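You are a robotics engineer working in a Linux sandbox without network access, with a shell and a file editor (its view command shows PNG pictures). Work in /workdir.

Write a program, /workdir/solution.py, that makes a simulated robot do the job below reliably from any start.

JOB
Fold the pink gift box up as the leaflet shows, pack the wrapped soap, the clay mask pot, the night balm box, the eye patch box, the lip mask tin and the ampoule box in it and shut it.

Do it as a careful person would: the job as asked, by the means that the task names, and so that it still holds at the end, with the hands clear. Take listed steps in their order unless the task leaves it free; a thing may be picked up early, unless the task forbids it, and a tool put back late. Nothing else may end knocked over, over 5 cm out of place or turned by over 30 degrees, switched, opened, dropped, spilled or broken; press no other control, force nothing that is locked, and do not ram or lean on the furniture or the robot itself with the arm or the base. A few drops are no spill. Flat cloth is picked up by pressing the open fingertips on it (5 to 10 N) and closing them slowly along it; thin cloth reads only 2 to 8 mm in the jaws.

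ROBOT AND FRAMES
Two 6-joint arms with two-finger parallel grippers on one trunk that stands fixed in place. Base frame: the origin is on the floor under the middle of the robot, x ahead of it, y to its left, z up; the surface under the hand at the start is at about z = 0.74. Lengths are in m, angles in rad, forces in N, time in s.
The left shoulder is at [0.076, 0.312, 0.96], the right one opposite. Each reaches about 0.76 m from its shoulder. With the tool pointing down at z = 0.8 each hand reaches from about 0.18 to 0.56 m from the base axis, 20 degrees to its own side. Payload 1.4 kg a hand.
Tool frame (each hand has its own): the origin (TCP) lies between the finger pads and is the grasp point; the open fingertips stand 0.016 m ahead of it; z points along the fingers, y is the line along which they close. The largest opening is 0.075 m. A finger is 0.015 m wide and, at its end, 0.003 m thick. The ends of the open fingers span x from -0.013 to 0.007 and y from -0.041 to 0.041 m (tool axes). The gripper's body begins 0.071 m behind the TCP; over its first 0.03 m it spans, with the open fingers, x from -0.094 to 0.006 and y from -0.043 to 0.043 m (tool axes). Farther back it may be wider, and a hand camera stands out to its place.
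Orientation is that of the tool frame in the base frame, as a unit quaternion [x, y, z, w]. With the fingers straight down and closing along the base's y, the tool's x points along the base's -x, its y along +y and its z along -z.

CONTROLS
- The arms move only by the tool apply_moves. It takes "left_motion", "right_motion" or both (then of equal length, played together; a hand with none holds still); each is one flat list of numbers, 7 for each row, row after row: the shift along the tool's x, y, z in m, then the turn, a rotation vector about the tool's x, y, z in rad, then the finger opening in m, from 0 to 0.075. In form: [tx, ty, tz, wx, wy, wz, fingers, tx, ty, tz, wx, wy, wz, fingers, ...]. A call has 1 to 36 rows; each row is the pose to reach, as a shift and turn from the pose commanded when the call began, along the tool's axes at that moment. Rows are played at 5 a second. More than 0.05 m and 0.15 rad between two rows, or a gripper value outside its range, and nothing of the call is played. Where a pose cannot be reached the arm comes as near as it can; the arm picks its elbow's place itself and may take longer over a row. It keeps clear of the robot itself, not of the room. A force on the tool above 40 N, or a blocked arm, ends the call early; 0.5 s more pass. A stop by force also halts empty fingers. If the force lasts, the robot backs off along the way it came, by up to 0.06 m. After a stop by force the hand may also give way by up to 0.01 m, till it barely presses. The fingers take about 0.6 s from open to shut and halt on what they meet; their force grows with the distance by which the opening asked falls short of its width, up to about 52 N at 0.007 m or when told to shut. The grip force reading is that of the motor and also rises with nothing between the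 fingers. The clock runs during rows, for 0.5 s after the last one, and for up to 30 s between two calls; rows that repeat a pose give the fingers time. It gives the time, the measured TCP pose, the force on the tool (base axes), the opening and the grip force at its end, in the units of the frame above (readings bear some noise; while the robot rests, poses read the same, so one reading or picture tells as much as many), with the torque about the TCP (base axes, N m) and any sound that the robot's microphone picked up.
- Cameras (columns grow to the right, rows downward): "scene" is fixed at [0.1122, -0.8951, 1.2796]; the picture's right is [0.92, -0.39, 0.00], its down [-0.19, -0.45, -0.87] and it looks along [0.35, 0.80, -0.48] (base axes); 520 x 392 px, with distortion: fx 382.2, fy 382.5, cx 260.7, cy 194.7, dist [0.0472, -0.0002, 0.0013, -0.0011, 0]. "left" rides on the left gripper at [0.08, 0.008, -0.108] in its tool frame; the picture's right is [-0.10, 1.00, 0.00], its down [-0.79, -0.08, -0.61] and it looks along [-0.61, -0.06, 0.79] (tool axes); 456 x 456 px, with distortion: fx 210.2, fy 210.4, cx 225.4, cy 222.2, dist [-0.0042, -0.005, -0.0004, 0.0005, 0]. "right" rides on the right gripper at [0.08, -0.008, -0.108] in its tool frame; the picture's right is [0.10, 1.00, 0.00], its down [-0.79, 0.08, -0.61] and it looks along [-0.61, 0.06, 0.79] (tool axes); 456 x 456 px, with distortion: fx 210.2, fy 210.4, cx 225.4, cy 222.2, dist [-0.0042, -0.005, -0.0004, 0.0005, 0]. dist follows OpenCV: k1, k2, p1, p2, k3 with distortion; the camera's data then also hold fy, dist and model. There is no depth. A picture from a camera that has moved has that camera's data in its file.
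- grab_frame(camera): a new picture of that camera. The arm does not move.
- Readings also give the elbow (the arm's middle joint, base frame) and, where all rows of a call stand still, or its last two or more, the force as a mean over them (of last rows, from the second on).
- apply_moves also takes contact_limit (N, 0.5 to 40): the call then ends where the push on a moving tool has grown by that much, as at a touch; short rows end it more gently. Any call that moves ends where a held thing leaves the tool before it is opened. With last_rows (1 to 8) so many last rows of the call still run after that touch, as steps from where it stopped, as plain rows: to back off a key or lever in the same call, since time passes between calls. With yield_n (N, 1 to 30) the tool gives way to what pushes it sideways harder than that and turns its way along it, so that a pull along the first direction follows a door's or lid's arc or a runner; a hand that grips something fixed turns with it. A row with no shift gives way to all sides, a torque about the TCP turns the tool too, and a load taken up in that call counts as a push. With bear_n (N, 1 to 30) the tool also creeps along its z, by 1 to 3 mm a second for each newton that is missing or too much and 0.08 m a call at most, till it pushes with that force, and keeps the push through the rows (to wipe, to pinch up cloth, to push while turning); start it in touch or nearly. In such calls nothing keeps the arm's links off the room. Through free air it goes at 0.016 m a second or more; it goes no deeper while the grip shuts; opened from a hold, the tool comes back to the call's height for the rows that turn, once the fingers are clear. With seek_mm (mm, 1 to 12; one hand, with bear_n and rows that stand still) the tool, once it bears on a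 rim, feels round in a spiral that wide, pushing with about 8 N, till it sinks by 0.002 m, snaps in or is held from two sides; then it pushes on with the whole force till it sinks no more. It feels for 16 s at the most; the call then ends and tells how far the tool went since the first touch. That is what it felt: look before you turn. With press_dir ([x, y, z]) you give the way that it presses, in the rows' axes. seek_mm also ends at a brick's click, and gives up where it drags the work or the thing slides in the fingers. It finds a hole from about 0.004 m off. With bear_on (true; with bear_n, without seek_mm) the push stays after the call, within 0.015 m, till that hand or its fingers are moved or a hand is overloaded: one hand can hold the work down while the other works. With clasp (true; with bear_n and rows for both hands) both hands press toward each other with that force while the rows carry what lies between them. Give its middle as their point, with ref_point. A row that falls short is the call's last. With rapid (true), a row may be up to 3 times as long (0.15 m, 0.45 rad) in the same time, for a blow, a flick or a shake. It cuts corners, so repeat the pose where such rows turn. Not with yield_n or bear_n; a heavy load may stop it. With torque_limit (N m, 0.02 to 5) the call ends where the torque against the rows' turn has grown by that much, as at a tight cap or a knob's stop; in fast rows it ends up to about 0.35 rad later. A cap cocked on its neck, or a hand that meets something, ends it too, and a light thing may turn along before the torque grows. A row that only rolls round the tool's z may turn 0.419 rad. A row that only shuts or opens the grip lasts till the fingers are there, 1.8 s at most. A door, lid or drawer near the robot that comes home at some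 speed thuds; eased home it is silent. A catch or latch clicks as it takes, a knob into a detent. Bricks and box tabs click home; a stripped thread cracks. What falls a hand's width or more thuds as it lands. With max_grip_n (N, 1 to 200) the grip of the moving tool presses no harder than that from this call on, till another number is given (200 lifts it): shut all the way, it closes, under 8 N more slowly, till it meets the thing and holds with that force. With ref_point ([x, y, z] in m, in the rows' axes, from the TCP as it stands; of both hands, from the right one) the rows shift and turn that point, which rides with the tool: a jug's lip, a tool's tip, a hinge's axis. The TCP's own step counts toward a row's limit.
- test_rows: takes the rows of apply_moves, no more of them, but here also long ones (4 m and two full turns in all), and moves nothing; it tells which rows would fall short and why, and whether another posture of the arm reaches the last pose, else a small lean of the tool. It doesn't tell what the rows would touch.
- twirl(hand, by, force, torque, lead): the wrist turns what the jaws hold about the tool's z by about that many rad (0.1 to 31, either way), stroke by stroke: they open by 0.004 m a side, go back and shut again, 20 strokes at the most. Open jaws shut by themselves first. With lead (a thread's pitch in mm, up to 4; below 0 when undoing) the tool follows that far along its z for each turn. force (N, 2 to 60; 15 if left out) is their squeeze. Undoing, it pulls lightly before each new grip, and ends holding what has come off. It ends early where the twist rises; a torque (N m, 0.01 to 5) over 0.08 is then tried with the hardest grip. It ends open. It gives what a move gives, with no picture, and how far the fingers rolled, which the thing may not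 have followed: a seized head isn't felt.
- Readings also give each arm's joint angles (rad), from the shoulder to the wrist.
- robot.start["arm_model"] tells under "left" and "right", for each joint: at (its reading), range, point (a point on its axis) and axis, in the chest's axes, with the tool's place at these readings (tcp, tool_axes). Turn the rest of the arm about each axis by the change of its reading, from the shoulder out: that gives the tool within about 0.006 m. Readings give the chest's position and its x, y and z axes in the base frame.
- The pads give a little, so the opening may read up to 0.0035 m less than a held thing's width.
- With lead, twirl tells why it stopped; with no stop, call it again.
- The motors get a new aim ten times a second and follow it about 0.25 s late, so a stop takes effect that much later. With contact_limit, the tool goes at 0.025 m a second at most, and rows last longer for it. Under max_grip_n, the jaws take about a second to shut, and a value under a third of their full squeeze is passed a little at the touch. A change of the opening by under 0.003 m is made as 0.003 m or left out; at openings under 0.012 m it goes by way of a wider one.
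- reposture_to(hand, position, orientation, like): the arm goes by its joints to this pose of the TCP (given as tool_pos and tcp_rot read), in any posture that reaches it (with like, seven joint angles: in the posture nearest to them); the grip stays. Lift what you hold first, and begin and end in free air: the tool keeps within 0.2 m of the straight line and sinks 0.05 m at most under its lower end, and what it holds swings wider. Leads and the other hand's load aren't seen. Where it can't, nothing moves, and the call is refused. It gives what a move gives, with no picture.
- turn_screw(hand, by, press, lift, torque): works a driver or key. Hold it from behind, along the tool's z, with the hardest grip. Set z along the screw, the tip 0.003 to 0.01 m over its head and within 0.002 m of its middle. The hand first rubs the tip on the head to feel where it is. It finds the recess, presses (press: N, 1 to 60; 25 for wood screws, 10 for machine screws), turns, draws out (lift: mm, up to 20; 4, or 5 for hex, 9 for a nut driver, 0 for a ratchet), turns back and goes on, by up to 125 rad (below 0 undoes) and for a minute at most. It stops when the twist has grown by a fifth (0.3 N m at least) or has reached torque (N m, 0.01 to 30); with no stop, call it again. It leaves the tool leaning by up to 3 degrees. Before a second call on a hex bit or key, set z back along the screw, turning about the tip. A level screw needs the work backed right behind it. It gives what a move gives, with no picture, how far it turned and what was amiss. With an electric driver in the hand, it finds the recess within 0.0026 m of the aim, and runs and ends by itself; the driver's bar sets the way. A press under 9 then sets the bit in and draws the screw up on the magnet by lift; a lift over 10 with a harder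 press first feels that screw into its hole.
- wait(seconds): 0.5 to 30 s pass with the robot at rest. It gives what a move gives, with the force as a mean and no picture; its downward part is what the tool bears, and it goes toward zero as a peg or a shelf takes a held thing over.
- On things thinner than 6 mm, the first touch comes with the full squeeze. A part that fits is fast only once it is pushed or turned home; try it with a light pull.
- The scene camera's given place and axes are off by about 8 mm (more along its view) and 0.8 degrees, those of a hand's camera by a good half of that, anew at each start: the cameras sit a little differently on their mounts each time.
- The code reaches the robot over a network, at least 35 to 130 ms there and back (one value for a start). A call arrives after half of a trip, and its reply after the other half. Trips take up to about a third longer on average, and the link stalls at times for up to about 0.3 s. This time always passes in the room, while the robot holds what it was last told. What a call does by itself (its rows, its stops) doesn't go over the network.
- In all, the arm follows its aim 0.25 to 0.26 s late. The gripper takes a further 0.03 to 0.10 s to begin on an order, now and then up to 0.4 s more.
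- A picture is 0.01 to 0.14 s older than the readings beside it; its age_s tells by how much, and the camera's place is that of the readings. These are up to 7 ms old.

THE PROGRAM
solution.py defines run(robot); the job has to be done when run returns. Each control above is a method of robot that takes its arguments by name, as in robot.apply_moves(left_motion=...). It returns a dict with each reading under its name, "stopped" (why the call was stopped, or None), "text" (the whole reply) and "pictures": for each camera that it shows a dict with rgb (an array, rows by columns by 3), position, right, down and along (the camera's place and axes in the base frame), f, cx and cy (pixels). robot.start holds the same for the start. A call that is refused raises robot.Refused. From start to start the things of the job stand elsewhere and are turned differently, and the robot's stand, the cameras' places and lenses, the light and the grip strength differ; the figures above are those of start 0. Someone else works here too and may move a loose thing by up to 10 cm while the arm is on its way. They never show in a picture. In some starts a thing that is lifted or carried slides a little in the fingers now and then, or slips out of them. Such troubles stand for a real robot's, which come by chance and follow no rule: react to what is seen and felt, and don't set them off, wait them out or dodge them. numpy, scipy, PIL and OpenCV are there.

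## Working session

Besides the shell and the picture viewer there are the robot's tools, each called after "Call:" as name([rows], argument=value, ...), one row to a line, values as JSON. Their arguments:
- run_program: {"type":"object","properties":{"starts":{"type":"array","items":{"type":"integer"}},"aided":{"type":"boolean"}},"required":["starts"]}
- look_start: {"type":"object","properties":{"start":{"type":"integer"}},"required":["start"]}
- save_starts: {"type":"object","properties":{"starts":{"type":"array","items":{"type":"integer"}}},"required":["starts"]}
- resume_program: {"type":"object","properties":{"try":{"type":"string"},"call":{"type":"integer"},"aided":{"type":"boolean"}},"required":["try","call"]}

Start 0 reads:
time: 0.0
left_tool_pos: [0.2443, 0.4812, 1.0034]
left_tcp_rot: [-0.005, 1.0, 0.003, -0.001]
left_force: [1.1, -0.1, 0.4]
left_ft_torque: [0.02, -0.01, 0.01]
left_gripper_width: 0.0749
left_grip_force: 0.2
left_joint angles: [-0.668, 0.075, 0.0, 1.655, 1.41, 1.576, -0.66]
left_elbow: [0.091, 0.3251, 1.2231]
right_tool_pos: [0.2681, -0.057, 1.0049]
right_tcp_rot: [-0.003, 1.0, 0.003, 0.003]
right_force: [-1.1, -1.0, 0.7]
right_ft_torque: [0.0, 0.0, 0.01]
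right_gripper_width: 0.0749
right_grip_force: 0.1
right_joint angles: [0.768, 0.304, 0.0, 1.375, 1.457, 1.571, 0.761]
right_elbow: [0.131, -0.2311, 1.212]
chest position: [-0.0, 0.0, 0.96]
chest axes: [[1.0, -0.0004, 0.0], [0.0004, 1.0, 0.0], [0.0, 0.0, 1.0]]
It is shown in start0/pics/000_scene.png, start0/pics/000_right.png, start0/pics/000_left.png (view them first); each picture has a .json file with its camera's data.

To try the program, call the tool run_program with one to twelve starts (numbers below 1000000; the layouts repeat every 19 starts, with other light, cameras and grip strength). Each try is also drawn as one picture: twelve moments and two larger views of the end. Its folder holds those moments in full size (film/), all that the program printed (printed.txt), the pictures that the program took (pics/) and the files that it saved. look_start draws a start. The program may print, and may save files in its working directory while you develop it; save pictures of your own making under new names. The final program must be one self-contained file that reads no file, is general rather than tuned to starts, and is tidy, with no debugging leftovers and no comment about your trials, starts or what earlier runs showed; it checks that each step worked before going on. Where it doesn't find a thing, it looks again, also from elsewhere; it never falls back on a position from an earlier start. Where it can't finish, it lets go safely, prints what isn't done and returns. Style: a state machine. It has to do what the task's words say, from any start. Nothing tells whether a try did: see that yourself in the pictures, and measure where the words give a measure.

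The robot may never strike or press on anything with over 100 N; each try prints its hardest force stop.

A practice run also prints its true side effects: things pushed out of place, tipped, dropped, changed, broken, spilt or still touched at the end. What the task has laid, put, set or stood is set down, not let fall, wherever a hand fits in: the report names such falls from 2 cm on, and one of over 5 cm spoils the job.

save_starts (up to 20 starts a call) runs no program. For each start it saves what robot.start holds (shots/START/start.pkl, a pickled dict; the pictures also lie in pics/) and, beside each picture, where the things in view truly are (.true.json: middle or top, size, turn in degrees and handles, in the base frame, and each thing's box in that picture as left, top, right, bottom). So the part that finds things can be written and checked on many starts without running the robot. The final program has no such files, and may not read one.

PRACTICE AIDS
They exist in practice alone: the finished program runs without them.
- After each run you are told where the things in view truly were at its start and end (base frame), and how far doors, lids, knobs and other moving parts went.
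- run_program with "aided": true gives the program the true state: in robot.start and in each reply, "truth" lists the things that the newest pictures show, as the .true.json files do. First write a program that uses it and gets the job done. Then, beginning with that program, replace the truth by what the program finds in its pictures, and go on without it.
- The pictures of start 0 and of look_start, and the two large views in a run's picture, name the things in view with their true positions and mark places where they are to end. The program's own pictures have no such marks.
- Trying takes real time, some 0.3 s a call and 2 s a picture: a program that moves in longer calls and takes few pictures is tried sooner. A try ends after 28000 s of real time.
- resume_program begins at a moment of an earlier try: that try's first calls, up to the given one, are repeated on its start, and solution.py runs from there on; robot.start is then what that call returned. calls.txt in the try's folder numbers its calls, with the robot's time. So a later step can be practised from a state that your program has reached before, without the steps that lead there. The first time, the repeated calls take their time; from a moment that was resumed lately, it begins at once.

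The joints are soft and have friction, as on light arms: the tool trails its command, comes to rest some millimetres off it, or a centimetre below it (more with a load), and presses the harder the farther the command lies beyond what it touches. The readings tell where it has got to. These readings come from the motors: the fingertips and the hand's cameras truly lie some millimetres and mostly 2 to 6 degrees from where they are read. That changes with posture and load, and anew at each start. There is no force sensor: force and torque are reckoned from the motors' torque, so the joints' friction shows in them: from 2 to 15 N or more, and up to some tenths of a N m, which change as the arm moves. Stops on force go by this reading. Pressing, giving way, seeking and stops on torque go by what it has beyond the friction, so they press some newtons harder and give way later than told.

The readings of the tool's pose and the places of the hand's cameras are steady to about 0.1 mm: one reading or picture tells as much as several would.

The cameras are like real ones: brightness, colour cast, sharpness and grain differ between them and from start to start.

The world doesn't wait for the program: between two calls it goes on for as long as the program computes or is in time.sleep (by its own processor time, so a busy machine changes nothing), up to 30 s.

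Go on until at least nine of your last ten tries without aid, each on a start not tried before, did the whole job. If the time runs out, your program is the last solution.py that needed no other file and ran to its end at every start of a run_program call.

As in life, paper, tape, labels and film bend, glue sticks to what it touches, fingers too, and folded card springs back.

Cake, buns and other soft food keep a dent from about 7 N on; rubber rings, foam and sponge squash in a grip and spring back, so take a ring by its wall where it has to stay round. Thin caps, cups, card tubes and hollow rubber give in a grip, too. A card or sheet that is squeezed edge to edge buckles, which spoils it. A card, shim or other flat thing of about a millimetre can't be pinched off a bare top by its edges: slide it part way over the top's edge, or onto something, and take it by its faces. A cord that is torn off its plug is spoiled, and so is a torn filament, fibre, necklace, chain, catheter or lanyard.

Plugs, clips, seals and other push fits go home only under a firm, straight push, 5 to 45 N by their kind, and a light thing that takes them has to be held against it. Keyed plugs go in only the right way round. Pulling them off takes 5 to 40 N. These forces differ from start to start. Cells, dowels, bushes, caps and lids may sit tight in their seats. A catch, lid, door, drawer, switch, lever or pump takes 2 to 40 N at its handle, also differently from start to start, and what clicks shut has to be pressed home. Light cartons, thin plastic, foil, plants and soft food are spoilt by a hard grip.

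```bash
cd /workdir; ls -laR . | head -50; nproc; free -g; python3 -c "import cv2, numpy, scipy; print(cv2.__version__, numpy.__version__, scipy.__version__)"; python3 --version
```

```text
.:
total 16
drwxr-xr-x  4 agent agent 4096 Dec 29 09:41 .
drwxr-xr-x 22 root  root  4096 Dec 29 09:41 ..
drwxr-xr-x  2 agent agent 4096 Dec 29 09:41 pics
drwxr-xr-x  3 agent agent 4096 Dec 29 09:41 start0

./pics:
total 8
drwxr-xr-x 2 agent agent 4096 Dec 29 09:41 .
drwxr-xr-x 4 agent agent 4096 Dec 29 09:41 ..

./start0:
total 12
drwxr-xr-x 3 agent agent 4096 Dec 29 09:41 .
drwxr-xr-x 4 agent agent 4096 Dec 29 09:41 ..
drwxr-xr-x 2 agent agent 4096 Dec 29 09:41 pics

./start0/pics:
total 872
drwxr-xr-x 2 agent agent   4096 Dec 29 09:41 .
drwxr-xr-x 3 agent agent   4096 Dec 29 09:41 ..
-rw-r--r-- 1 agent agent    275 Jan  1  1970 000_left.json
-rw-r--r-- 1 agent agent 279434 Jan  1  1970 000_left.png
-rw-r--r-- 1 agent agent    277 Jan  1  1970 000_right.json
-rw-r--r-- 1 agent agent 272929 Jan  1  1970 000_right.png
-rw-r--r-- 1 agent agent    278 Jan  1  1970 000_scene.json
-rw-r--r-- 1 agent agent 314624 Jan  1  1970 000_scene.png
2
               total        used        free      shared  buff/cache   available
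Mem:               3           0           3           0           0           3
Swap:              0           0           0
4.12.0 2.3.5 1.16.1
Python 3.13.15
```

View /workdir/start0/pics/000_scene.png

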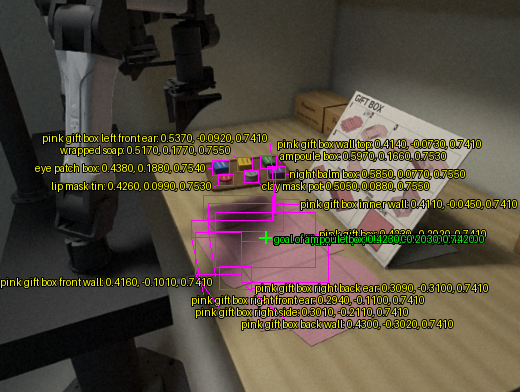

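View /workdir/start0/pics/000_right.png

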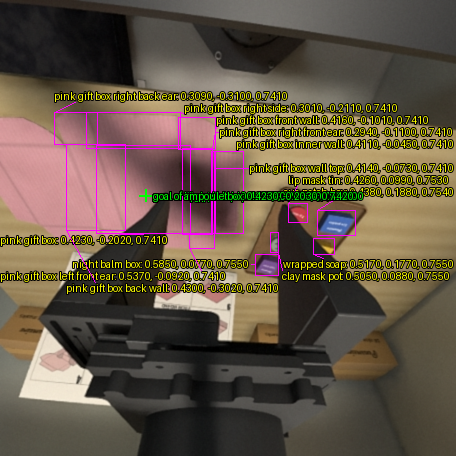

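View /workdir/start0/pics/000_left.png

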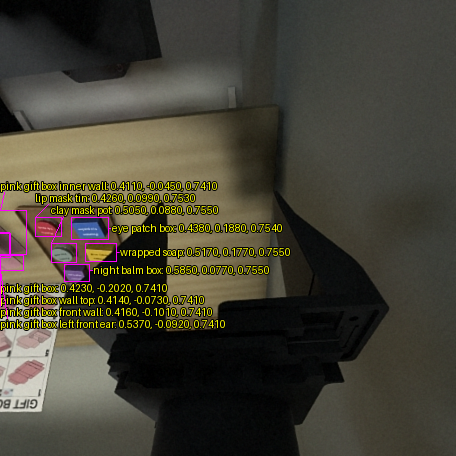

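Call:
save_starts(starts=[0,1,2,3,4,5,6,7,8,9,10,11,12,13,14,15,16,17,18])

```text
shots/0: start.pkl, pics/000_scene.true.json, pics/000_right.true.json, pics/000_left.true.json
shots/1: start.pkl, pics/000_scene.true.json, pics/000_right.true.json, pics/000_left.true.json
shots/2: start.pkl, pics/000_scene.true.json, pics/000_right.true.json, pics/000_left.true.json
shots/3: start.pkl, pics/000_scene.true.json, pics/000_right.true.json, pics/000_left.true.json
shots/4: start.pkl, pics/000_scene.true.json, pics/000_right.true.json, pics/000_left.true.json
shots/5: start.pkl, pics/000_scene.true.json, pics/000_right.true.json, pics/000_left.true.json
shots/6: start.pkl, pics/000_scene.true.json, pics/000_right.true.json, pics/000_left.true.json
shots/7: start.pkl, pics/000_scene.true.json, pics/000_right.true.json, pics/000_left.true.json
shots/8: start.pkl, pics/000_scene.true.json, pics/000_right.true.json, pics/000_left.true.json
shots/9: start.pkl, pics/000_scene.true.json, pics/000_right.true.json, pics/000_left.true.json
shots/10: start.pkl, pics/000_scene.true.json, pics/000_right.true.json, pics/000_left.true.json
shots/11: start.pkl, pics/000_scene.true.json, pics/000_right.true.json, pics/000_left.true.json
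shots/12: start.pkl, pics/000_scene.true.json, pics/000_right.true.json, pics/000_left.true.json
shots/13: start.pkl, pics/000_scene.true.json, pics/000_right.true.json, pics/000_left.true.json
shots/14: start.pkl, pics/000_scene.true.json, pics/000_right.true.json, pics/000_left.true.json
shots/15: start.pkl, pics/000_scene.true.json, pics/000_right.true.json, pics/000_left.true.json
shots/16: start.pkl, pics/000_scene.true.json, pics/000_right.true.json, pics/000_left.true.json
shots/17: start.pkl, pics/000_scene.true.json, pics/000_right.true.json, pics/000_left.true.json
shots/18: start.pkl, pics/000_scene.true.json, pics/000_right.true.json, pics/000_left.true.json
```

```bash
cd /workdir; cat start0/pics/*.json; ls -R shots | head -30
```

```text
{"position": [0.1644, 0.4882, 1.1116], "right": [0.0886, 0.996, 0.0052], "down": [0.7884, -0.0733, 0.6107], "along": [0.6087, -0.05, -0.7918], "f": 210.2, "cx": 225.4, "cy": 222.2, "fy": 210.4, "dist": [-0.0042, -0.005, -0.0004, 0.0005, 0], "model": "radial", "age_s": 0.104}{"position": [0.1884, -0.0668, 1.1129], "right": [-0.1034, 0.9946, 0.0042], "down": [0.7836, 0.0788, 0.6164], "along": [0.6127, 0.067, -0.7875], "f": 210.2, "cx": 225.4, "cy": 222.2, "fy": 210.4, "dist": [-0.0042, -0.005, -0.0004, 0.0005, 0], "model": "radial", "age_s": 0.106}{"position": [0.1122, -0.8951, 1.2796], "right": [0.9188, -0.3947, 0.0], "down": [-0.1914, -0.4455, -0.8746], "along": [0.3452, 0.8036, -0.4849], "f": 382.2, "cx": 260.7, "cy": 194.7, "fy": 382.5, "dist": [0.0472, -0.0002, 0.0013, -0.0011, 0], "model": "radial", "age_s": 0.104}shots:
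0
1
10
11
12
13
14
15
16
17
18
2
3
4
5
6
7
8
9

shots/0:
pics
start.pkl

shots/0/pics:
000_left.json
000_left.png
000_left.true.json
000_right.json
```

```bash
cd /workdir; cat shots/0/pics/000_scene.true.json; echo; python3 -c "
import pickle
s=pickle.load(open('shots/0/start.pkl','rb'))
for k,v in s.items():
    if k=='pictures':
        for c,p in v.items(): print(c,{a:(b if a!='rgb' else b.shape) for a,b in p.items()})
    else: print(k,':',v)
"
```

```text
{"time_s": 0.0, "things": [{"name": "pink gift box", "centre": [0.423, -0.202, 0.741], "size": [0.192, 0.149, 0.002], "yaw": -176.0, "tilt": 0, "foot_top_z": [0.74, 0.742], "box": [215, 212, 315, 267]}, {"name": "wrapped soap", "centre": [0.517, 0.177, 0.755], "size": [0.06, 0.042, 0.022], "yaw": -103.0, "tilt": 0, "foot_top_z": [0.744, 0.766], "box": [237, 157, 252, 171]}, {"name": "pink gift box inside", "top": [0.423, -0.203, 0.742], "size": [0.166, 0.116], "yaw": -176.0}, {"name": "clay mask pot", "centre": [0.505, 0.088, 0.755], "size": [0.046, 0.046, 0.022], "yaw": -86.0, "tilt": 0, "foot_top_z": [0.744, 0.766], "box": [244, 170, 258, 182]}, {"name": "night balm box", "centre": [0.585, 0.077, 0.755], "size": [0.046, 0.046, 0.022], "yaw": -104.0, "tilt": 0, "foot_top_z": [0.744, 0.766], "box": [267, 166, 285, 179]}, {"name": "eye patch box", "centre": [0.438, 0.188, 0.754], "size": [0.056, 0.044, 0.02], "yaw": -94.0, "tilt": 0, "foot_top_z": [0.744, 0.764], "box": [212, 160, 229, 175]}, {"name": "lip mask tin", "centre": [0.426, 0.099, 0.753], "size": [0.042, 0.042, 0.018], "yaw": -107.0, "tilt": 0, "foot_top_z": [0.744, 0.762], "box": [218, 174, 233, 185]}, {"name": "ampoule box", "centre": [0.597, 0.166, 0.753], "size": [0.06, 0.034, 0.018], "yaw": -95.0, "tilt": 0, "foot_top_z": [0.744, 0.762], "box": [260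, 155, 276, 168]}, {"name": "pink gift box right front ear", "centre": [0.294, -0.11, 0.741], "handles": [[0.297, -0.087, 0.741]], "moves": "turns", "axis": [1.0, 0.07, 0.0], "pivot": [0.295, -0.139, 0.741], "now": -0.0, "shut_open": [90.0, 0.0], "box": [191, 220, 215, 237]}, {"name": "pink gift box inner wall", "centre": [0.411, -0.045, 0.741], "handles": [[0.41, -0.028, 0.741]], "moves": "turns", "axis": [1.0, 0.07, 0.0], "pivot": [0.413, -0.071, 0.741], "now": -0.0, "shut_open": [90.0, 0.0], "box": [203, 195, 272, 220]}, {"name": "pink gift box wall top", "centre": [0.414, -0.073, 0.741], "moves": "turns", "axis": [1.0, 0.07, 0.0], "pivot": [0.414, -0.076, 0.741], "now": -0.0, "shut_open": [90.0, 0.0], "box": [208, 203, 273, 220]}, {"name": "pink gift box front wall", "centre": [0.416, -0.101, 0.741], "moves": "turns", "axis": [1.0, 0.07, 0.0], "pivot": [0.417, -0.128, 0.741], "now": -0.0, "shut_open": [90.0, 0.0], "box": [208, 203, 283, 231]}, {"name": "pink gift box right side", "centre": [0.301, -0.211, 0.741], "moves": "turns", "axis": [-0.07, 1.0, 0.0], "pivot": [0.327, -0.209, 0.741], "now": 0.0, "shut_open": [90.0, 0.0], "box": [195, 232, 241, 274]}, {"name": "pink gift box right back ear", "centre": [0.309, -0.31, 0.741], "handles": [[0.314, -0.331, 0.741]], "moves": "turns", "axis": [-1.0, -0.07, 0.0], "pivot": [0.306, -0.283, 0.741], "now": 0.0, "shut_open": [90.0, 0.0], "box": [219, 266, 251, 289]}, {"name": "pink gift box left front ear", "centre": [0.537, -0.092, 0.741], "handles": [[0.525, -0.07, 0.741]], "moves": "turns", "axis": [1.0, 0.07, 0.0], "pivot": [0.54, -0.121, 0.741], "now": -0.0, "shut_open": [90.0, 0.0], "box": [274, 199, 299, 212]}, {"name": "pink gift box back wall", "centre": [0.43, -0.302, 0.741], "moves": "turns", "axis": [-1.0, -0.07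, 0.0], "pivot": [0.428, -0.276, 0.741], "now": -0.0, "shut_open": [90.0, 0.0], "box": [241, 241, 328, 282]}]}
stopped : None
text : time: 0.0
left_tool_pos: [0.2443, 0.4812, 1.0034]
left_tcp_rot: [-0.005, 1.0, 0.003, -0.001]
left_force: [1.1, -0.1, 0.4]
left_ft_torque: [0.02, -0.01, 0.01]
left_gripper_width: 0.0749
left_grip_force: 0.2
left_joint angles: [-0.668, 0.075, 0.0, 1.655, 1.41, 1.576, -0.66]
left_elbow: [0.091, 0.3251, 1.2231]
right_tool_pos: [0.2681, -0.057, 1.0049]
right_tcp_rot: [-0.003, 1.0, 0.003, 0.003]
right_force: [-1.1, -1.0, 0.7]
right_ft_torque: [0.0, 0.0, 0.01]
right_gripper_width: 0.0749
right_grip_force: 0.1
right_joint angles: [0.768, 0.304, 0.0, 1.375, 1.457, 1.571, 0.761]
right_elbow: [0.131, -0.2311, 1.212]
chest position: [-0.0, 0.0, 0.96]
chest axes: [[1.0, -0.0004, 0.0], [0.0004, 1.0, 0.0], [0.0, 0.0, 1.0]]
time : 0.0
left_tool_pos : [0.2443, 0.4812, 1.0034]
left_tcp_rot : [-0.005, 1.0, 0.003, -0.001]
left_force : [1.1, -0.1, 0.4]
left_ft_torque : [0.02, -0.01, 0.01]
left_gripper_width : 0.0749
left_grip_force : 0.2
left_joint angles : [-0.668, 0.075, 0.0, 1.655, 1.41, 1.576, -0.66]
left_elbow : [0.091, 0.3251, 1.2231]
right_tool_pos : [0.2681, -0.057, 1.0049]
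right_tcp_rot : [-0.003, 1.0, 0.003, 0.003]
right_force : [-1.1, -1.0, 0.7]
right_ft_torque : [0.0, 0.0, 0.01]
right_gripper_width : 0.0749
right_grip_force : 0.1
right_joint angles : [0.768, 0.304, 0.0, 1.375, 1.457, 1.571, 0.761]
right_elbow : [0.131, -0.2311, 1.212]
chest position : [-0.0, 0.0, 0.96]
chest axes : [[1.0, -0.0004, 0.0], [0.0004, 1.0, 0.0], [0.0, 0.0, 1.0]]
scene {'position': array([ 0.1122, -0.8951,  1.2796]), 'right': array([ 0.9188, -0.3947,  0.    ]), 'down': array([-0.1914, -0.4455, -0.8746]), 'along': array([ 0.3452,  0.8036, -0.4849]), 'f': 382.2, 'cx': 260.7, 'cy': 194.7, 'fy': 382.5, 'dist': array([ 0.0472, -0.0002,  0.0013, -0.0011,  0.    ]), 'model': 'radial', 'age_s': 0.104, 'rgb': (392, 520, 3)}
right {'position': array([ 0.1884, -0.0668,  1.1129]), 'right': array([-0.1034,  0.9946,  0.0042]), 'down': array([0.7836, 0.0788, 0.6164]), 'along': array([ 0.6127,  0.067 , -0.7875]), 'f': 210.2, 'cx': 225.4, 'cy': 222.2, 'fy': 210.4, 'dist': array([-0.0042, -0.005 , -0.0004,  0.0005,  0.    ]), 'model': 'radial', 'age_s': 0.106, 'rgb': (456, 456, 3)}
left {'position': array([0.1644, 0.4882, 1.1116]), 'right': array([0.0886, 0.996 , 0.0052]), 'down': array([ 0.7884, -0.0733,  0.6107]), 'along': array([ 0.6087, -0.05  , -0.7918]), 'f': 210.2, 'cx': 225.4, 'cy': 222.2, 'fy': 210.4, 'dist': array([-0.0042, -0.005 , -0.0004,  0.0005,  0.    ]), 'model': 'radial', 'age_s': 0.104, 'rgb': (456, 456, 3)}
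arm_model : {'left': {'at': [-0.66933, 0.0754, 0.0, 1.65457, 1.40953, 1.57638, -0.65886], 'range': [[-2.58309, 3.01942], [-1.53589, 2.05949], [0.0, 0.0], [0.03491, 3.05433], [-1.53589, 1.53589], [0.03491, 3.10669], [-2.05949, 2.05949]], 'point': [[0.06, 0.3, -0.0409], [0.0757, 0.3124, 0.0], [0.0757, 0.3124, 0.0], [0.0913, 0.3247, 0.2632], [0.2885, 0.4807, 0.2836], [0.3196, 0.5053, 0.2097], [0.2885, 0.481, 0.1743]], 'axis': [[0.0, 0.0, -1.0], [-0.6204, 0.7843, 0.0], [0.0, 0.0, 0.0], [-0.6204, 0.7843, 0.0], [-0.6204, 0.7843, 0.0], [0.7843, 0.6204, 0.0021], [0.0018, -0.0056, 1.0]], 'slides': [False, False, False, False, False, False, False], 'tcp': [0.2443, 0.4813, 0.0434], 'tool_axes': [[-0.9999, -0.0104, 0.0017], [-0.0103, 0.9999, 0.0057], [-0.0018, 0.0056, -1.0]]}, 'right': {'at': [0.76794, 0.30316, 0.0, 1.37462, 1.457, 1.57045, 0.76027], 'range': [[-2.58309, 3.01942], [-1.53589, 2.05949], [0.0, 0.0], [0.03491, 3.05433], [-1.53589, 1.53589], [0.03491, 3.10669], [-2.05949, 2.05949]], 'point': [[0.06, -0.3, -0.0409], [0.0744, -0.2861, 0.0], [0.0744, -0.2861, 0.0], [0.1311, -0.2313, 0.252], [0.3109, -0.0577, 0.2854], [0.3397, -0.0299, 0.2117], [0.3115, -0.0572, 0.1761]], 'axis': [[0.0, 0.0, 1.0], [-0.6946, 0.7194, 0.0], [0.0, 0.0, 0.0], [-0.6946, 0.7194, 0.0], [-0.6946, 0.7194, 0.0], [-0.7194, -0.6946, -0.0068], [0.0047, 0.0049, -1.0]], 'slides': [False, False, False, False, False, False, False], 'tcp': [0.2681, -0.0569, 0.0449], 'tool_axes': [[-1.0, -0.0076, -0.0047], [-0.0076, 1.0, 0.0049], [0.0047, 0.0049, -1.0]]}}
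```

```bash
cd /workdir; mkdir -p v; python3 -c "
import cv2
im=cv2.imread('shots/0/pics/000_scene.png')
cv2.imwrite('v/a.png',cv2.resize(im,None,fx=2.5,fy=2.5,interpolation=cv2.INTER_CUBIC))
im=cv2.imread('shots/0/pics/000_right.png')
cv2.imwrite('v/b.png',cv2.resize(im,None,fx=2.2,fy=2.2,interpolation=cv2.INTER_CUBIC))
"
```

```text
(no output)
```

View /workdir/v/a.png

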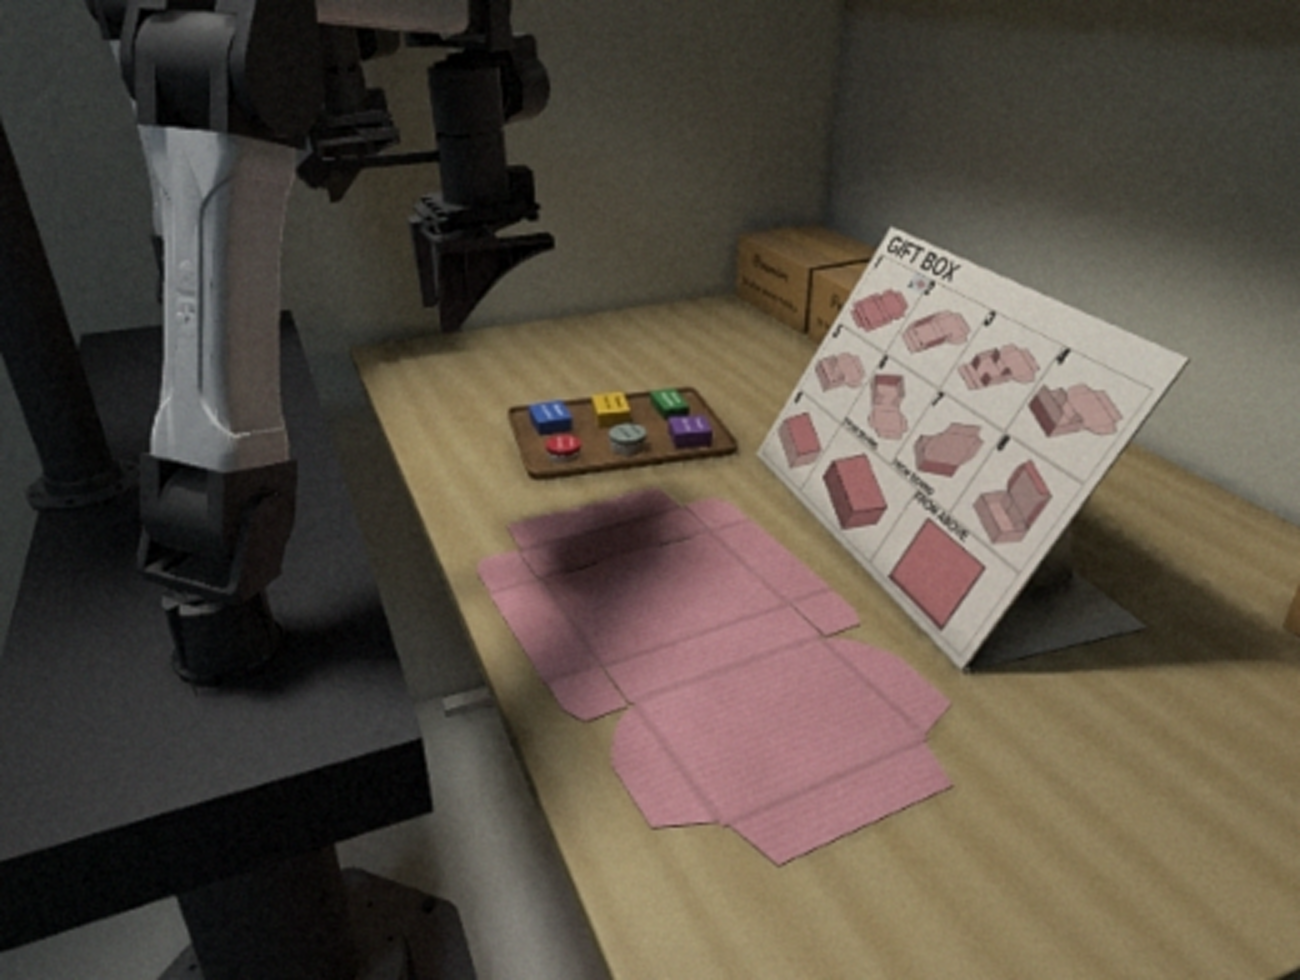

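View /workdir/v/b.png

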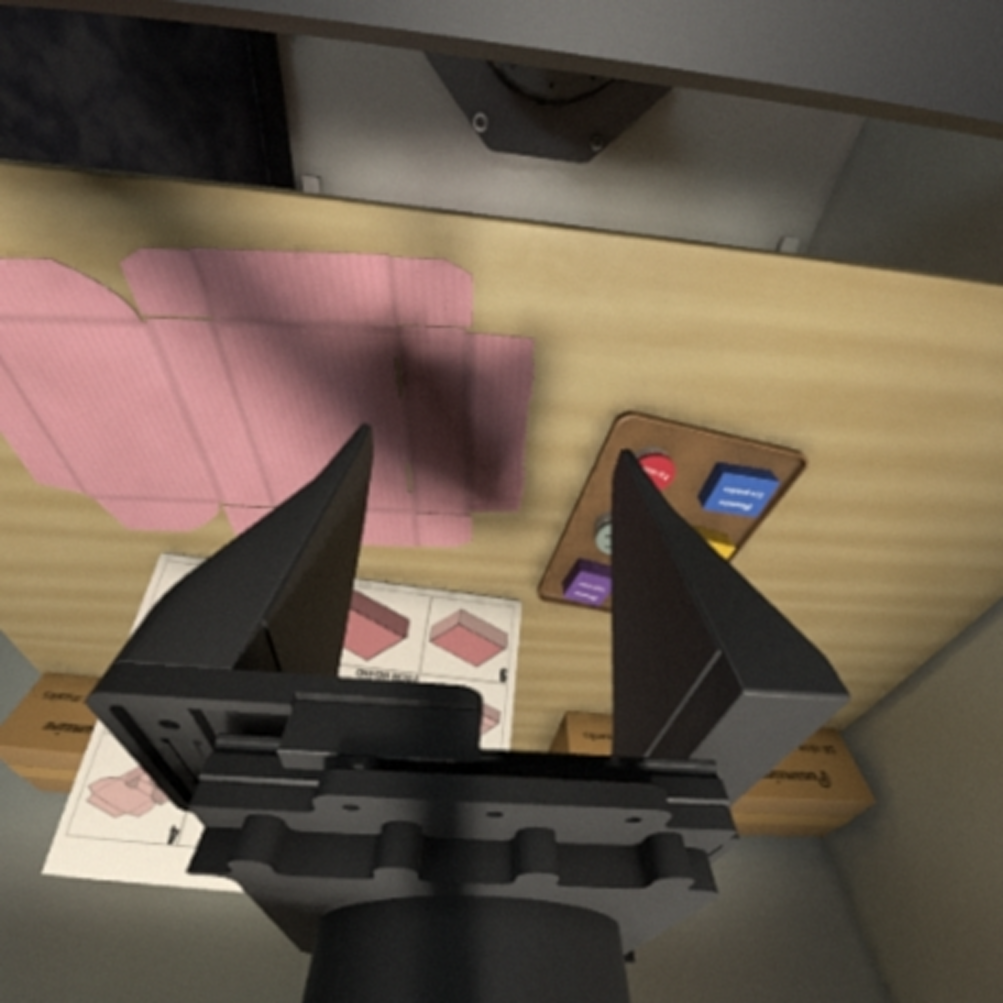

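```bash
cd /workdir; python3 -c "
import cv2, numpy as np, json
ims=[cv2.imread(f'shots/{i}/pics/000_scene.png') for i in range(19)]
ims.append(np.zeros_like(ims[0]))
for k in range(2):
    sub=ims[k*10:k*10+10]+[np.zeros_like(ims[0])]*2
    cv2.imwrite(f'v/all{k}.png',np.vstack([np.hstack(sub[r*3:r*3+3]) for r in range(4)]))
import pickle
for i in range(19):
    T={}
    for c in ['scene','left','right']:
        for t in json.load(open(f'shots/{i}/pics/000_{c}.true.json'))['things']: T[t['name']]=t
    s=pickle.load(open(f'shots/{i}/start.pkl','rb'))
    b=T['pink gift box']
    print(i,b['centre'],b['size'],b['yaw'],s['left_tool_pos'],s['right_tool_pos'],s['pictures']['scene']['position'], len(T))
    print('    ',[(n.split()[0]+n.split()[1][:1],t['centre'][:2],t['size'],t['yaw']) for n,t in T.items() if not n.startswith('pink')])
"
```

```text
0 [0.423, -0.202, 0.741] [0.192, 0.149, 0.002] -176.0 [0.2443, 0.4812, 1.0034] [0.2681, -0.057, 1.0049] [ 0.1122 -0.8951  1.2796] 16
     [('wrappeds', [0.517, 0.177], [0.06, 0.042, 0.022], -103.0), ('claym', [0.505, 0.088], [0.046, 0.046, 0.022], -86.0), ('nightb', [0.585, 0.077], [0.046, 0.046, 0.022], -104.0), ('eyep', [0.438, 0.188], [0.056, 0.044, 0.02], -94.0), ('lipm', [0.426, 0.099], [0.042, 0.042, 0.018], -107.0), ('ampouleb', [0.597, 0.166], [0.06, 0.034, 0.018], -95.0)]
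1 [0.417, -0.141, 0.741] [0.192, 0.149, 0.002] -180.0 [0.3296, 0.2184, 1.0047] [0.2673, -0.056, 1.0053] [ 0.0695 -0.8459  1.2908] 16
     [('wrappeds', [0.556, 0.212], [0.06, 0.042, 0.022], -93.0), ('claym', [0.559, 0.123], [0.046, 0.046, 0.022], -76.0), ('nightb', [0.639, 0.125], [0.046, 0.046, 0.022], -94.0), ('eyep', [0.476, 0.209], [0.056, 0.044, 0.02], -84.0), ('lipm', [0.479, 0.12], [0.042, 0.042, 0.018], -97.0), ('ampouleb', [0.636, 0.215], [0.06, 0.034, 0.018], -85.0), ('goodst', [0.558, 0.167], [0.19, 0.26, 0.014], -88.0)]
2 [0.385, -0.135, 0.741] [0.192, 0.149, 0.002] 151.0 [0.222, 0.4994, 1.0033] [0.2696, -0.0453, 1.0054] [-0.2171 -1.5791  1.3235] 16
     [('wrappeds', [0.51, 0.266], [0.06, 0.042, 0.022], -89.0), ('claym', [0.519, 0.176], [0.046, 0.046, 0.022], -72.0), ('nightb', [0.598, 0.184], [0.046, 0.046, 0.022], -90.0), ('eyep', [0.43, 0.258], [0.056, 0.044, 0.02], -80.0), ('lipm', [0.439, 0.168], [0.042, 0.042, 0.018], -93.0), ('ampouleb', [0.59, 0.274], [0.06, 0.034, 0.018], -81.0)]
3 [0.382, -0.294, 0.741] [0.192, 0.149, 0.002] -160.0 [0.2773, 0.4386, 1.0023] [0.2899, -0.1656, 1.0051] [ 0.0628 -1.3671  1.2746] 16
     [('wrappeds', [0.455, 0.121], [0.06, 0.042, 0.022], -90.0), ('claym', [0.463, 0.031], [0.046, 0.046, 0.022], -73.0), ('nightb', [0.542, 0.038], [0.046, 0.046, 0.022], -91.0), ('eyep', [0.375, 0.114], [0.056, 0.044, 0.02], -81.0), ('lipm', [0.383, 0.025], [0.042, 0.042, 0.018], -94.0), ('ampouleb', [0.535, 0.128], [0.06, 0.034, 0.018], -82.0)]
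4 [0.374, -0.272, 0.741] [0.192, 0.149, 0.002] 165.0 [0.2729, 0.4453, 1.0031] [0.2941, -0.1581, 1.0051] [ 0.1985 -0.9994  1.3493] 16
     [('wrappeds', [0.525, 0.121], [0.06, 0.042, 0.022], -101.0), ('claym', [0.515, 0.032], [0.046, 0.046, 0.022], -84.0), ('nightb', [0.595, 0.023], [0.046, 0.046, 0.022], -102.0), ('eyep', [0.445, 0.13], [0.056, 0.044, 0.02], -92.0), ('lipm', [0.436, 0.04], [0.042, 0.042, 0.018], -105.0), ('ampouleb', [0.604, 0.112], [0.06, 0.034, 0.018], -93.0)]
5 [0.446, -0.199, 0.741] [0.192, 0.149, 0.002] 176.0 [0.3291, 0.2219, 1.0046] [0.2702, -0.048, 1.0048] [-0.1592 -1.2182  1.2172] 16
     [('wrappeds', [0.505, 0.244], [0.06, 0.042, 0.022], -86.0), ('claym', [0.52, 0.155], [0.046, 0.046, 0.022], -69.0), ('nightb', [0.599, 0.169], [0.046, 0.046, 0.022], -87.0), ('eyep', [0.426, 0.231], [0.056, 0.044, 0.02], -77.0), ('lipm', [0.441, 0.142], [0.042, 0.042, 0.018], -90.0), ('ampouleb', [0.584, 0.257], [0.06, 0.034, 0.018], -78.0), ('goodst', [0.512, 0.2], [0.19, 0.26, 0.014], -81.0)]
6 [0.356, -0.243, 0.741] [0.192, 0.149, 0.002] -179.0 [0.2445, 0.4814, 1.004] [0.2595, -0.09, 1.0044] [-0.0341 -1.3004  1.2451] 16
     [('wrappeds', [0.463, 0.184], [0.06, 0.042, 0.022], -93.0), ('claym', [0.465, 0.095], [0.046, 0.046, 0.022], -76.0), ('nightb', [0.545, 0.097], [0.046, 0.046, 0.022], -94.0), ('eyep', [0.383, 0.182], [0.056, 0.044, 0.02], -84.0), ('lipm', [0.385, 0.092], [0.042, 0.042, 0.018], -97.0), ('ampouleb', [0.543, 0.187], [0.06, 0.034, 0.018], -85.0)]
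7 [0.457, -0.307, 0.741] [0.192, 0.149, 0.002] -175.0 [0.2738, 0.4471, 1.004] [0.2961, -0.1536, 1.005] [-0.0359 -0.9663  1.2011] 16
     [('wrappeds', [0.512, 0.141], [0.06, 0.042, 0.022], -94.0), ('claym', [0.515, 0.051], [0.046, 0.046, 0.022], -77.0), ('nightb', [0.595, 0.053], [0.046, 0.046, 0.022], -95.0), ('eyep', [0.432, 0.139], [0.056, 0.044, 0.02], -85.0), ('lipm', [0.435, 0.049], [0.042, 0.042, 0.018], -98.0), ('ampouleb', [0.592, 0.143], [0.06, 0.034, 0.018], -86.0)]
8 [0.49, -0.119, 0.741] [0.192, 0.149, 0.002] 157.0 [0.207, 0.5131, 1.0313] [0.2718, -0.0218, 1.0055] [-0.0188 -0.811   1.0969] 16
     [('wrappeds', [0.626, 0.322], [0.06, 0.042, 0.022], -97.0), ('claym', [0.624, 0.232], [0.046, 0.046, 0.022], -80.0), ('nightb', [0.704, 0.23], [0.046, 0.046, 0.022], -98.0), ('eyep', [0.546, 0.324], [0.056, 0.044, 0.02], -88.0), ('lipm', [0.544, 0.234], [0.042, 0.042, 0.018], -101.0), ('ampouleb', [0.706, 0.32], [0.06, 0.034, 0.018], -89.0)]
9 [0.409, -0.27, 0.741] [0.192, 0.149, 0.002] 173.0 [0.3012, 0.1443, 1.0049] [0.298, -0.1495, 1.0301] [ 0.0479 -0.9558  1.2992] 16
     [('wrappeds', [0.524, 0.125], [0.06, 0.042, 0.022], -103.0), ('claym', [0.512, 0.036], [0.046, 0.046, 0.022], -86.0), ('nightb', [0.591, 0.025], [0.046, 0.046, 0.022], -104.0), ('eyep', [0.445, 0.136], [0.056, 0.044, 0.02], -94.0), ('lipm', [0.433, 0.047], [0.042, 0.042, 0.018], -107.0), ('ampouleb', [0.604, 0.114], [0.06, 0.034, 0.018], -95.0), ('goodst', [0.518, 0.08], [0.19, 0.26, 0.014], -98.0)]
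10 [0.428, -0.233, 0.741] [0.192, 0.149, 0.002] 166.0 [0.2504, 0.4692, 1.0311] [0.2482, -0.1158, 1.0324] [-0.0444 -0.9095  1.1706] 16
     [('wrappeds', [0.551, 0.161], [0.06, 0.042, 0.022], -92.0), ('claym', [0.556, 0.071], [0.046, 0.046, 0.022], -75.0), ('nightb', [0.636, 0.075], [0.046, 0.046, 0.022], -93.0), ('eyep', [0.471, 0.157], [0.056, 0.044, 0.02], -83.0), ('lipm', [0.476, 0.067], [0.042, 0.042, 0.018], -96.0), ('ampouleb', [0.631, 0.165], [0.06, 0.034, 0.018], -84.0)]
11 [0.401, -0.216, 0.741] [0.192, 0.149, 0.002] -167.0 [0.2488, 0.4733, 1.0037] [0.3055, -0.1347, 1.0051] [ 0.0246 -0.9254  1.1477] 16
     [('wrappeds', [0.509, 0.158], [0.06, 0.042, 0.022], -96.0), ('claym', [0.508, 0.068], [0.046, 0.046, 0.022], -79.0), ('nightb', [0.588, 0.067], [0.046, 0.046, 0.022], -97.0), ('eyep', [0.429, 0.159], [0.056, 0.044, 0.02], -87.0), ('lipm', [0.428, 0.069], [0.042, 0.042, 0.018], -100.0), ('ampouleb', [0.589, 0.157], [0.06, 0.034, 0.018], -88.0)]
12 [0.396, -0.145, 0.741] [0.192, 0.149, 0.002] 174.0 [0.2247, 0.4957, 1.0026] [0.2645, -0.0724, 1.005] [ 0.0894 -0.8793  1.1806] 16
     [('wrappeds', [0.52, 0.223], [0.06, 0.042, 0.022], -95.0), ('claym', [0.52, 0.133], [0.046, 0.046, 0.022], -78.0), ('nightb', [0.6, 0.133], [0.046, 0.046, 0.022], -96.0), ('eyep', [0.44, 0.223], [0.056, 0.044, 0.02], -86.0), ('lipm', [0.44, 0.133], [0.042, 0.042, 0.018], -99.0), ('ampouleb', [0.6, 0.223], [0.06, 0.034, 0.018], -87.0)]
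13 [0.437, -0.239, 0.741] [0.192, 0.149, 0.002] 166.0 [0.2501, 0.4733, 1.004] [0.3041, -0.138, 1.0054] [-0.1164 -0.8836  1.1414] 16
     [('wrappeds', [0.506, 0.166], [0.06, 0.042, 0.022], -93.0), ('claym', [0.509, 0.076], [0.046, 0.046, 0.022], -76.0), ('nightb', [0.589, 0.079], [0.046, 0.046, 0.022], -94.0), ('eyep', [0.426, 0.163], [0.056, 0.044, 0.02], -84.0), ('lipm', [0.429, 0.073], [0.042, 0.042, 0.018], -97.0), ('ampouleb', [0.586, 0.169], [0.06, 0.034, 0.018], -85.0)]
14 [0.397, -0.091, 0.741] [0.192, 0.149, 0.002] -179.0 [0.2145, 0.5093, 1.0039] [0.2782, -0.0112, 1.0046] [ 0.0144 -1.0946  1.4158] 16
     [('wrappeds', [0.524, 0.278], [0.06, 0.042, 0.022], -104.0), ('claym', [0.51, 0.189], [0.046, 0.046, 0.022], -87.0), ('nightb', [0.589, 0.177], [0.046, 0.046, 0.022], -105.0), ('eyep', [0.445, 0.29], [0.056, 0.044, 0.02], -95.0), ('lipm', [0.431, 0.201], [0.042, 0.042, 0.018], -108.0), ('ampouleb', [0.603, 0.266], [0.06, 0.034, 0.018], -96.0)]
15 [0.496, -0.226, 0.741] [0.192, 0.149, 0.002] 176.0 [0.2475, 0.4743, 1.0037] [0.2582, -0.0894, 1.0053] [ 0.1526 -0.9095  1.314 ] 16
     [('wrappeds', [0.625, 0.176], [0.06, 0.042, 0.022], -103.0), ('claym', [0.613, 0.087], [0.046, 0.046, 0.022], -86.0), ('nightb', [0.693, 0.076], [0.046, 0.046, 0.022], -104.0), ('eyep', [0.546, 0.187], [0.056, 0.044, 0.02], -94.0), ('lipm', [0.534, 0.097], [0.042, 0.042, 0.018], -107.0), ('ampouleb', [0.705, 0.165], [0.06, 0.034, 0.018], -95.0)]
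16 [0.386, -0.267, 0.741] [0.192, 0.149, 0.002] 159.0 [0.2634, 0.4529, 1.002] [0.2887, -0.168, 1.0047] [ 0.0056 -0.9651  1.2848] 16
     [('wrappeds', [0.506, 0.116], [0.06, 0.042, 0.022], -90.0), ('claym', [0.513, 0.026], [0.046, 0.046, 0.022], -73.0), ('nightb', [0.593, 0.032], [0.046, 0.046, 0.022], -91.0), ('eyep', [0.426, 0.109], [0.056, 0.044, 0.02], -81.0), ('lipm', [0.434, 0.019], [0.042, 0.042, 0.018], -94.0), ('ampouleb', [0.586, 0.122], [0.06, 0.034, 0.018], -82.0)]
17 [0.413, -0.183, 0.741] [0.192, 0.149, 0.002] 180.0 [0.2408, 0.4839, 1.003] [0.2663, -0.0607, 1.0056] [-0.0113 -0.8125  1.3061] 16
     [('wrappeds', [0.522, 0.223], [0.06, 0.042, 0.022], -92.0), ('claym', [0.528, 0.133], [0.046, 0.046, 0.022], -75.0), ('nightb', [0.608, 0.138], [0.046, 0.046, 0.022], -93.0), ('eyep', [0.442, 0.218], [0.056, 0.044, 0.02], -83.0), ('lipm', [0.448, 0.128], [0.042, 0.042, 0.018], -96.0), ('ampouleb', [0.602, 0.228], [0.06, 0.034, 0.018], -84.0)]
18 [0.317, -0.258, 0.741] [0.192, 0.149, 0.002] -176.0 [0.2619, 0.4611, 1.0047] [0.2572, -0.0955, 1.0051] [-0.0606 -0.9589  1.1322] 16
     [('wrappeds', [0.478, 0.129], [0.06, 0.042, 0.022], -105.0), ('claym', [0.462, 0.04], [0.046, 0.046, 0.022], -88.0), ('nightb', [0.541, 0.027], [0.046, 0.046, 0.022], -106.0), ('eyep', [0.399, 0.143], [0.056, 0.044, 0.02], -96.0), ('lipm', [0.384, 0.054], [0.042, 0.042, 0.018], -109.0), ('ampouleb', [0.557, 0.115], [0.06, 0.034, 0.018], -97.0), ('goodst', [0.47, 0.085], [0.19, 0.26, 0.014], -100.0)]
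```

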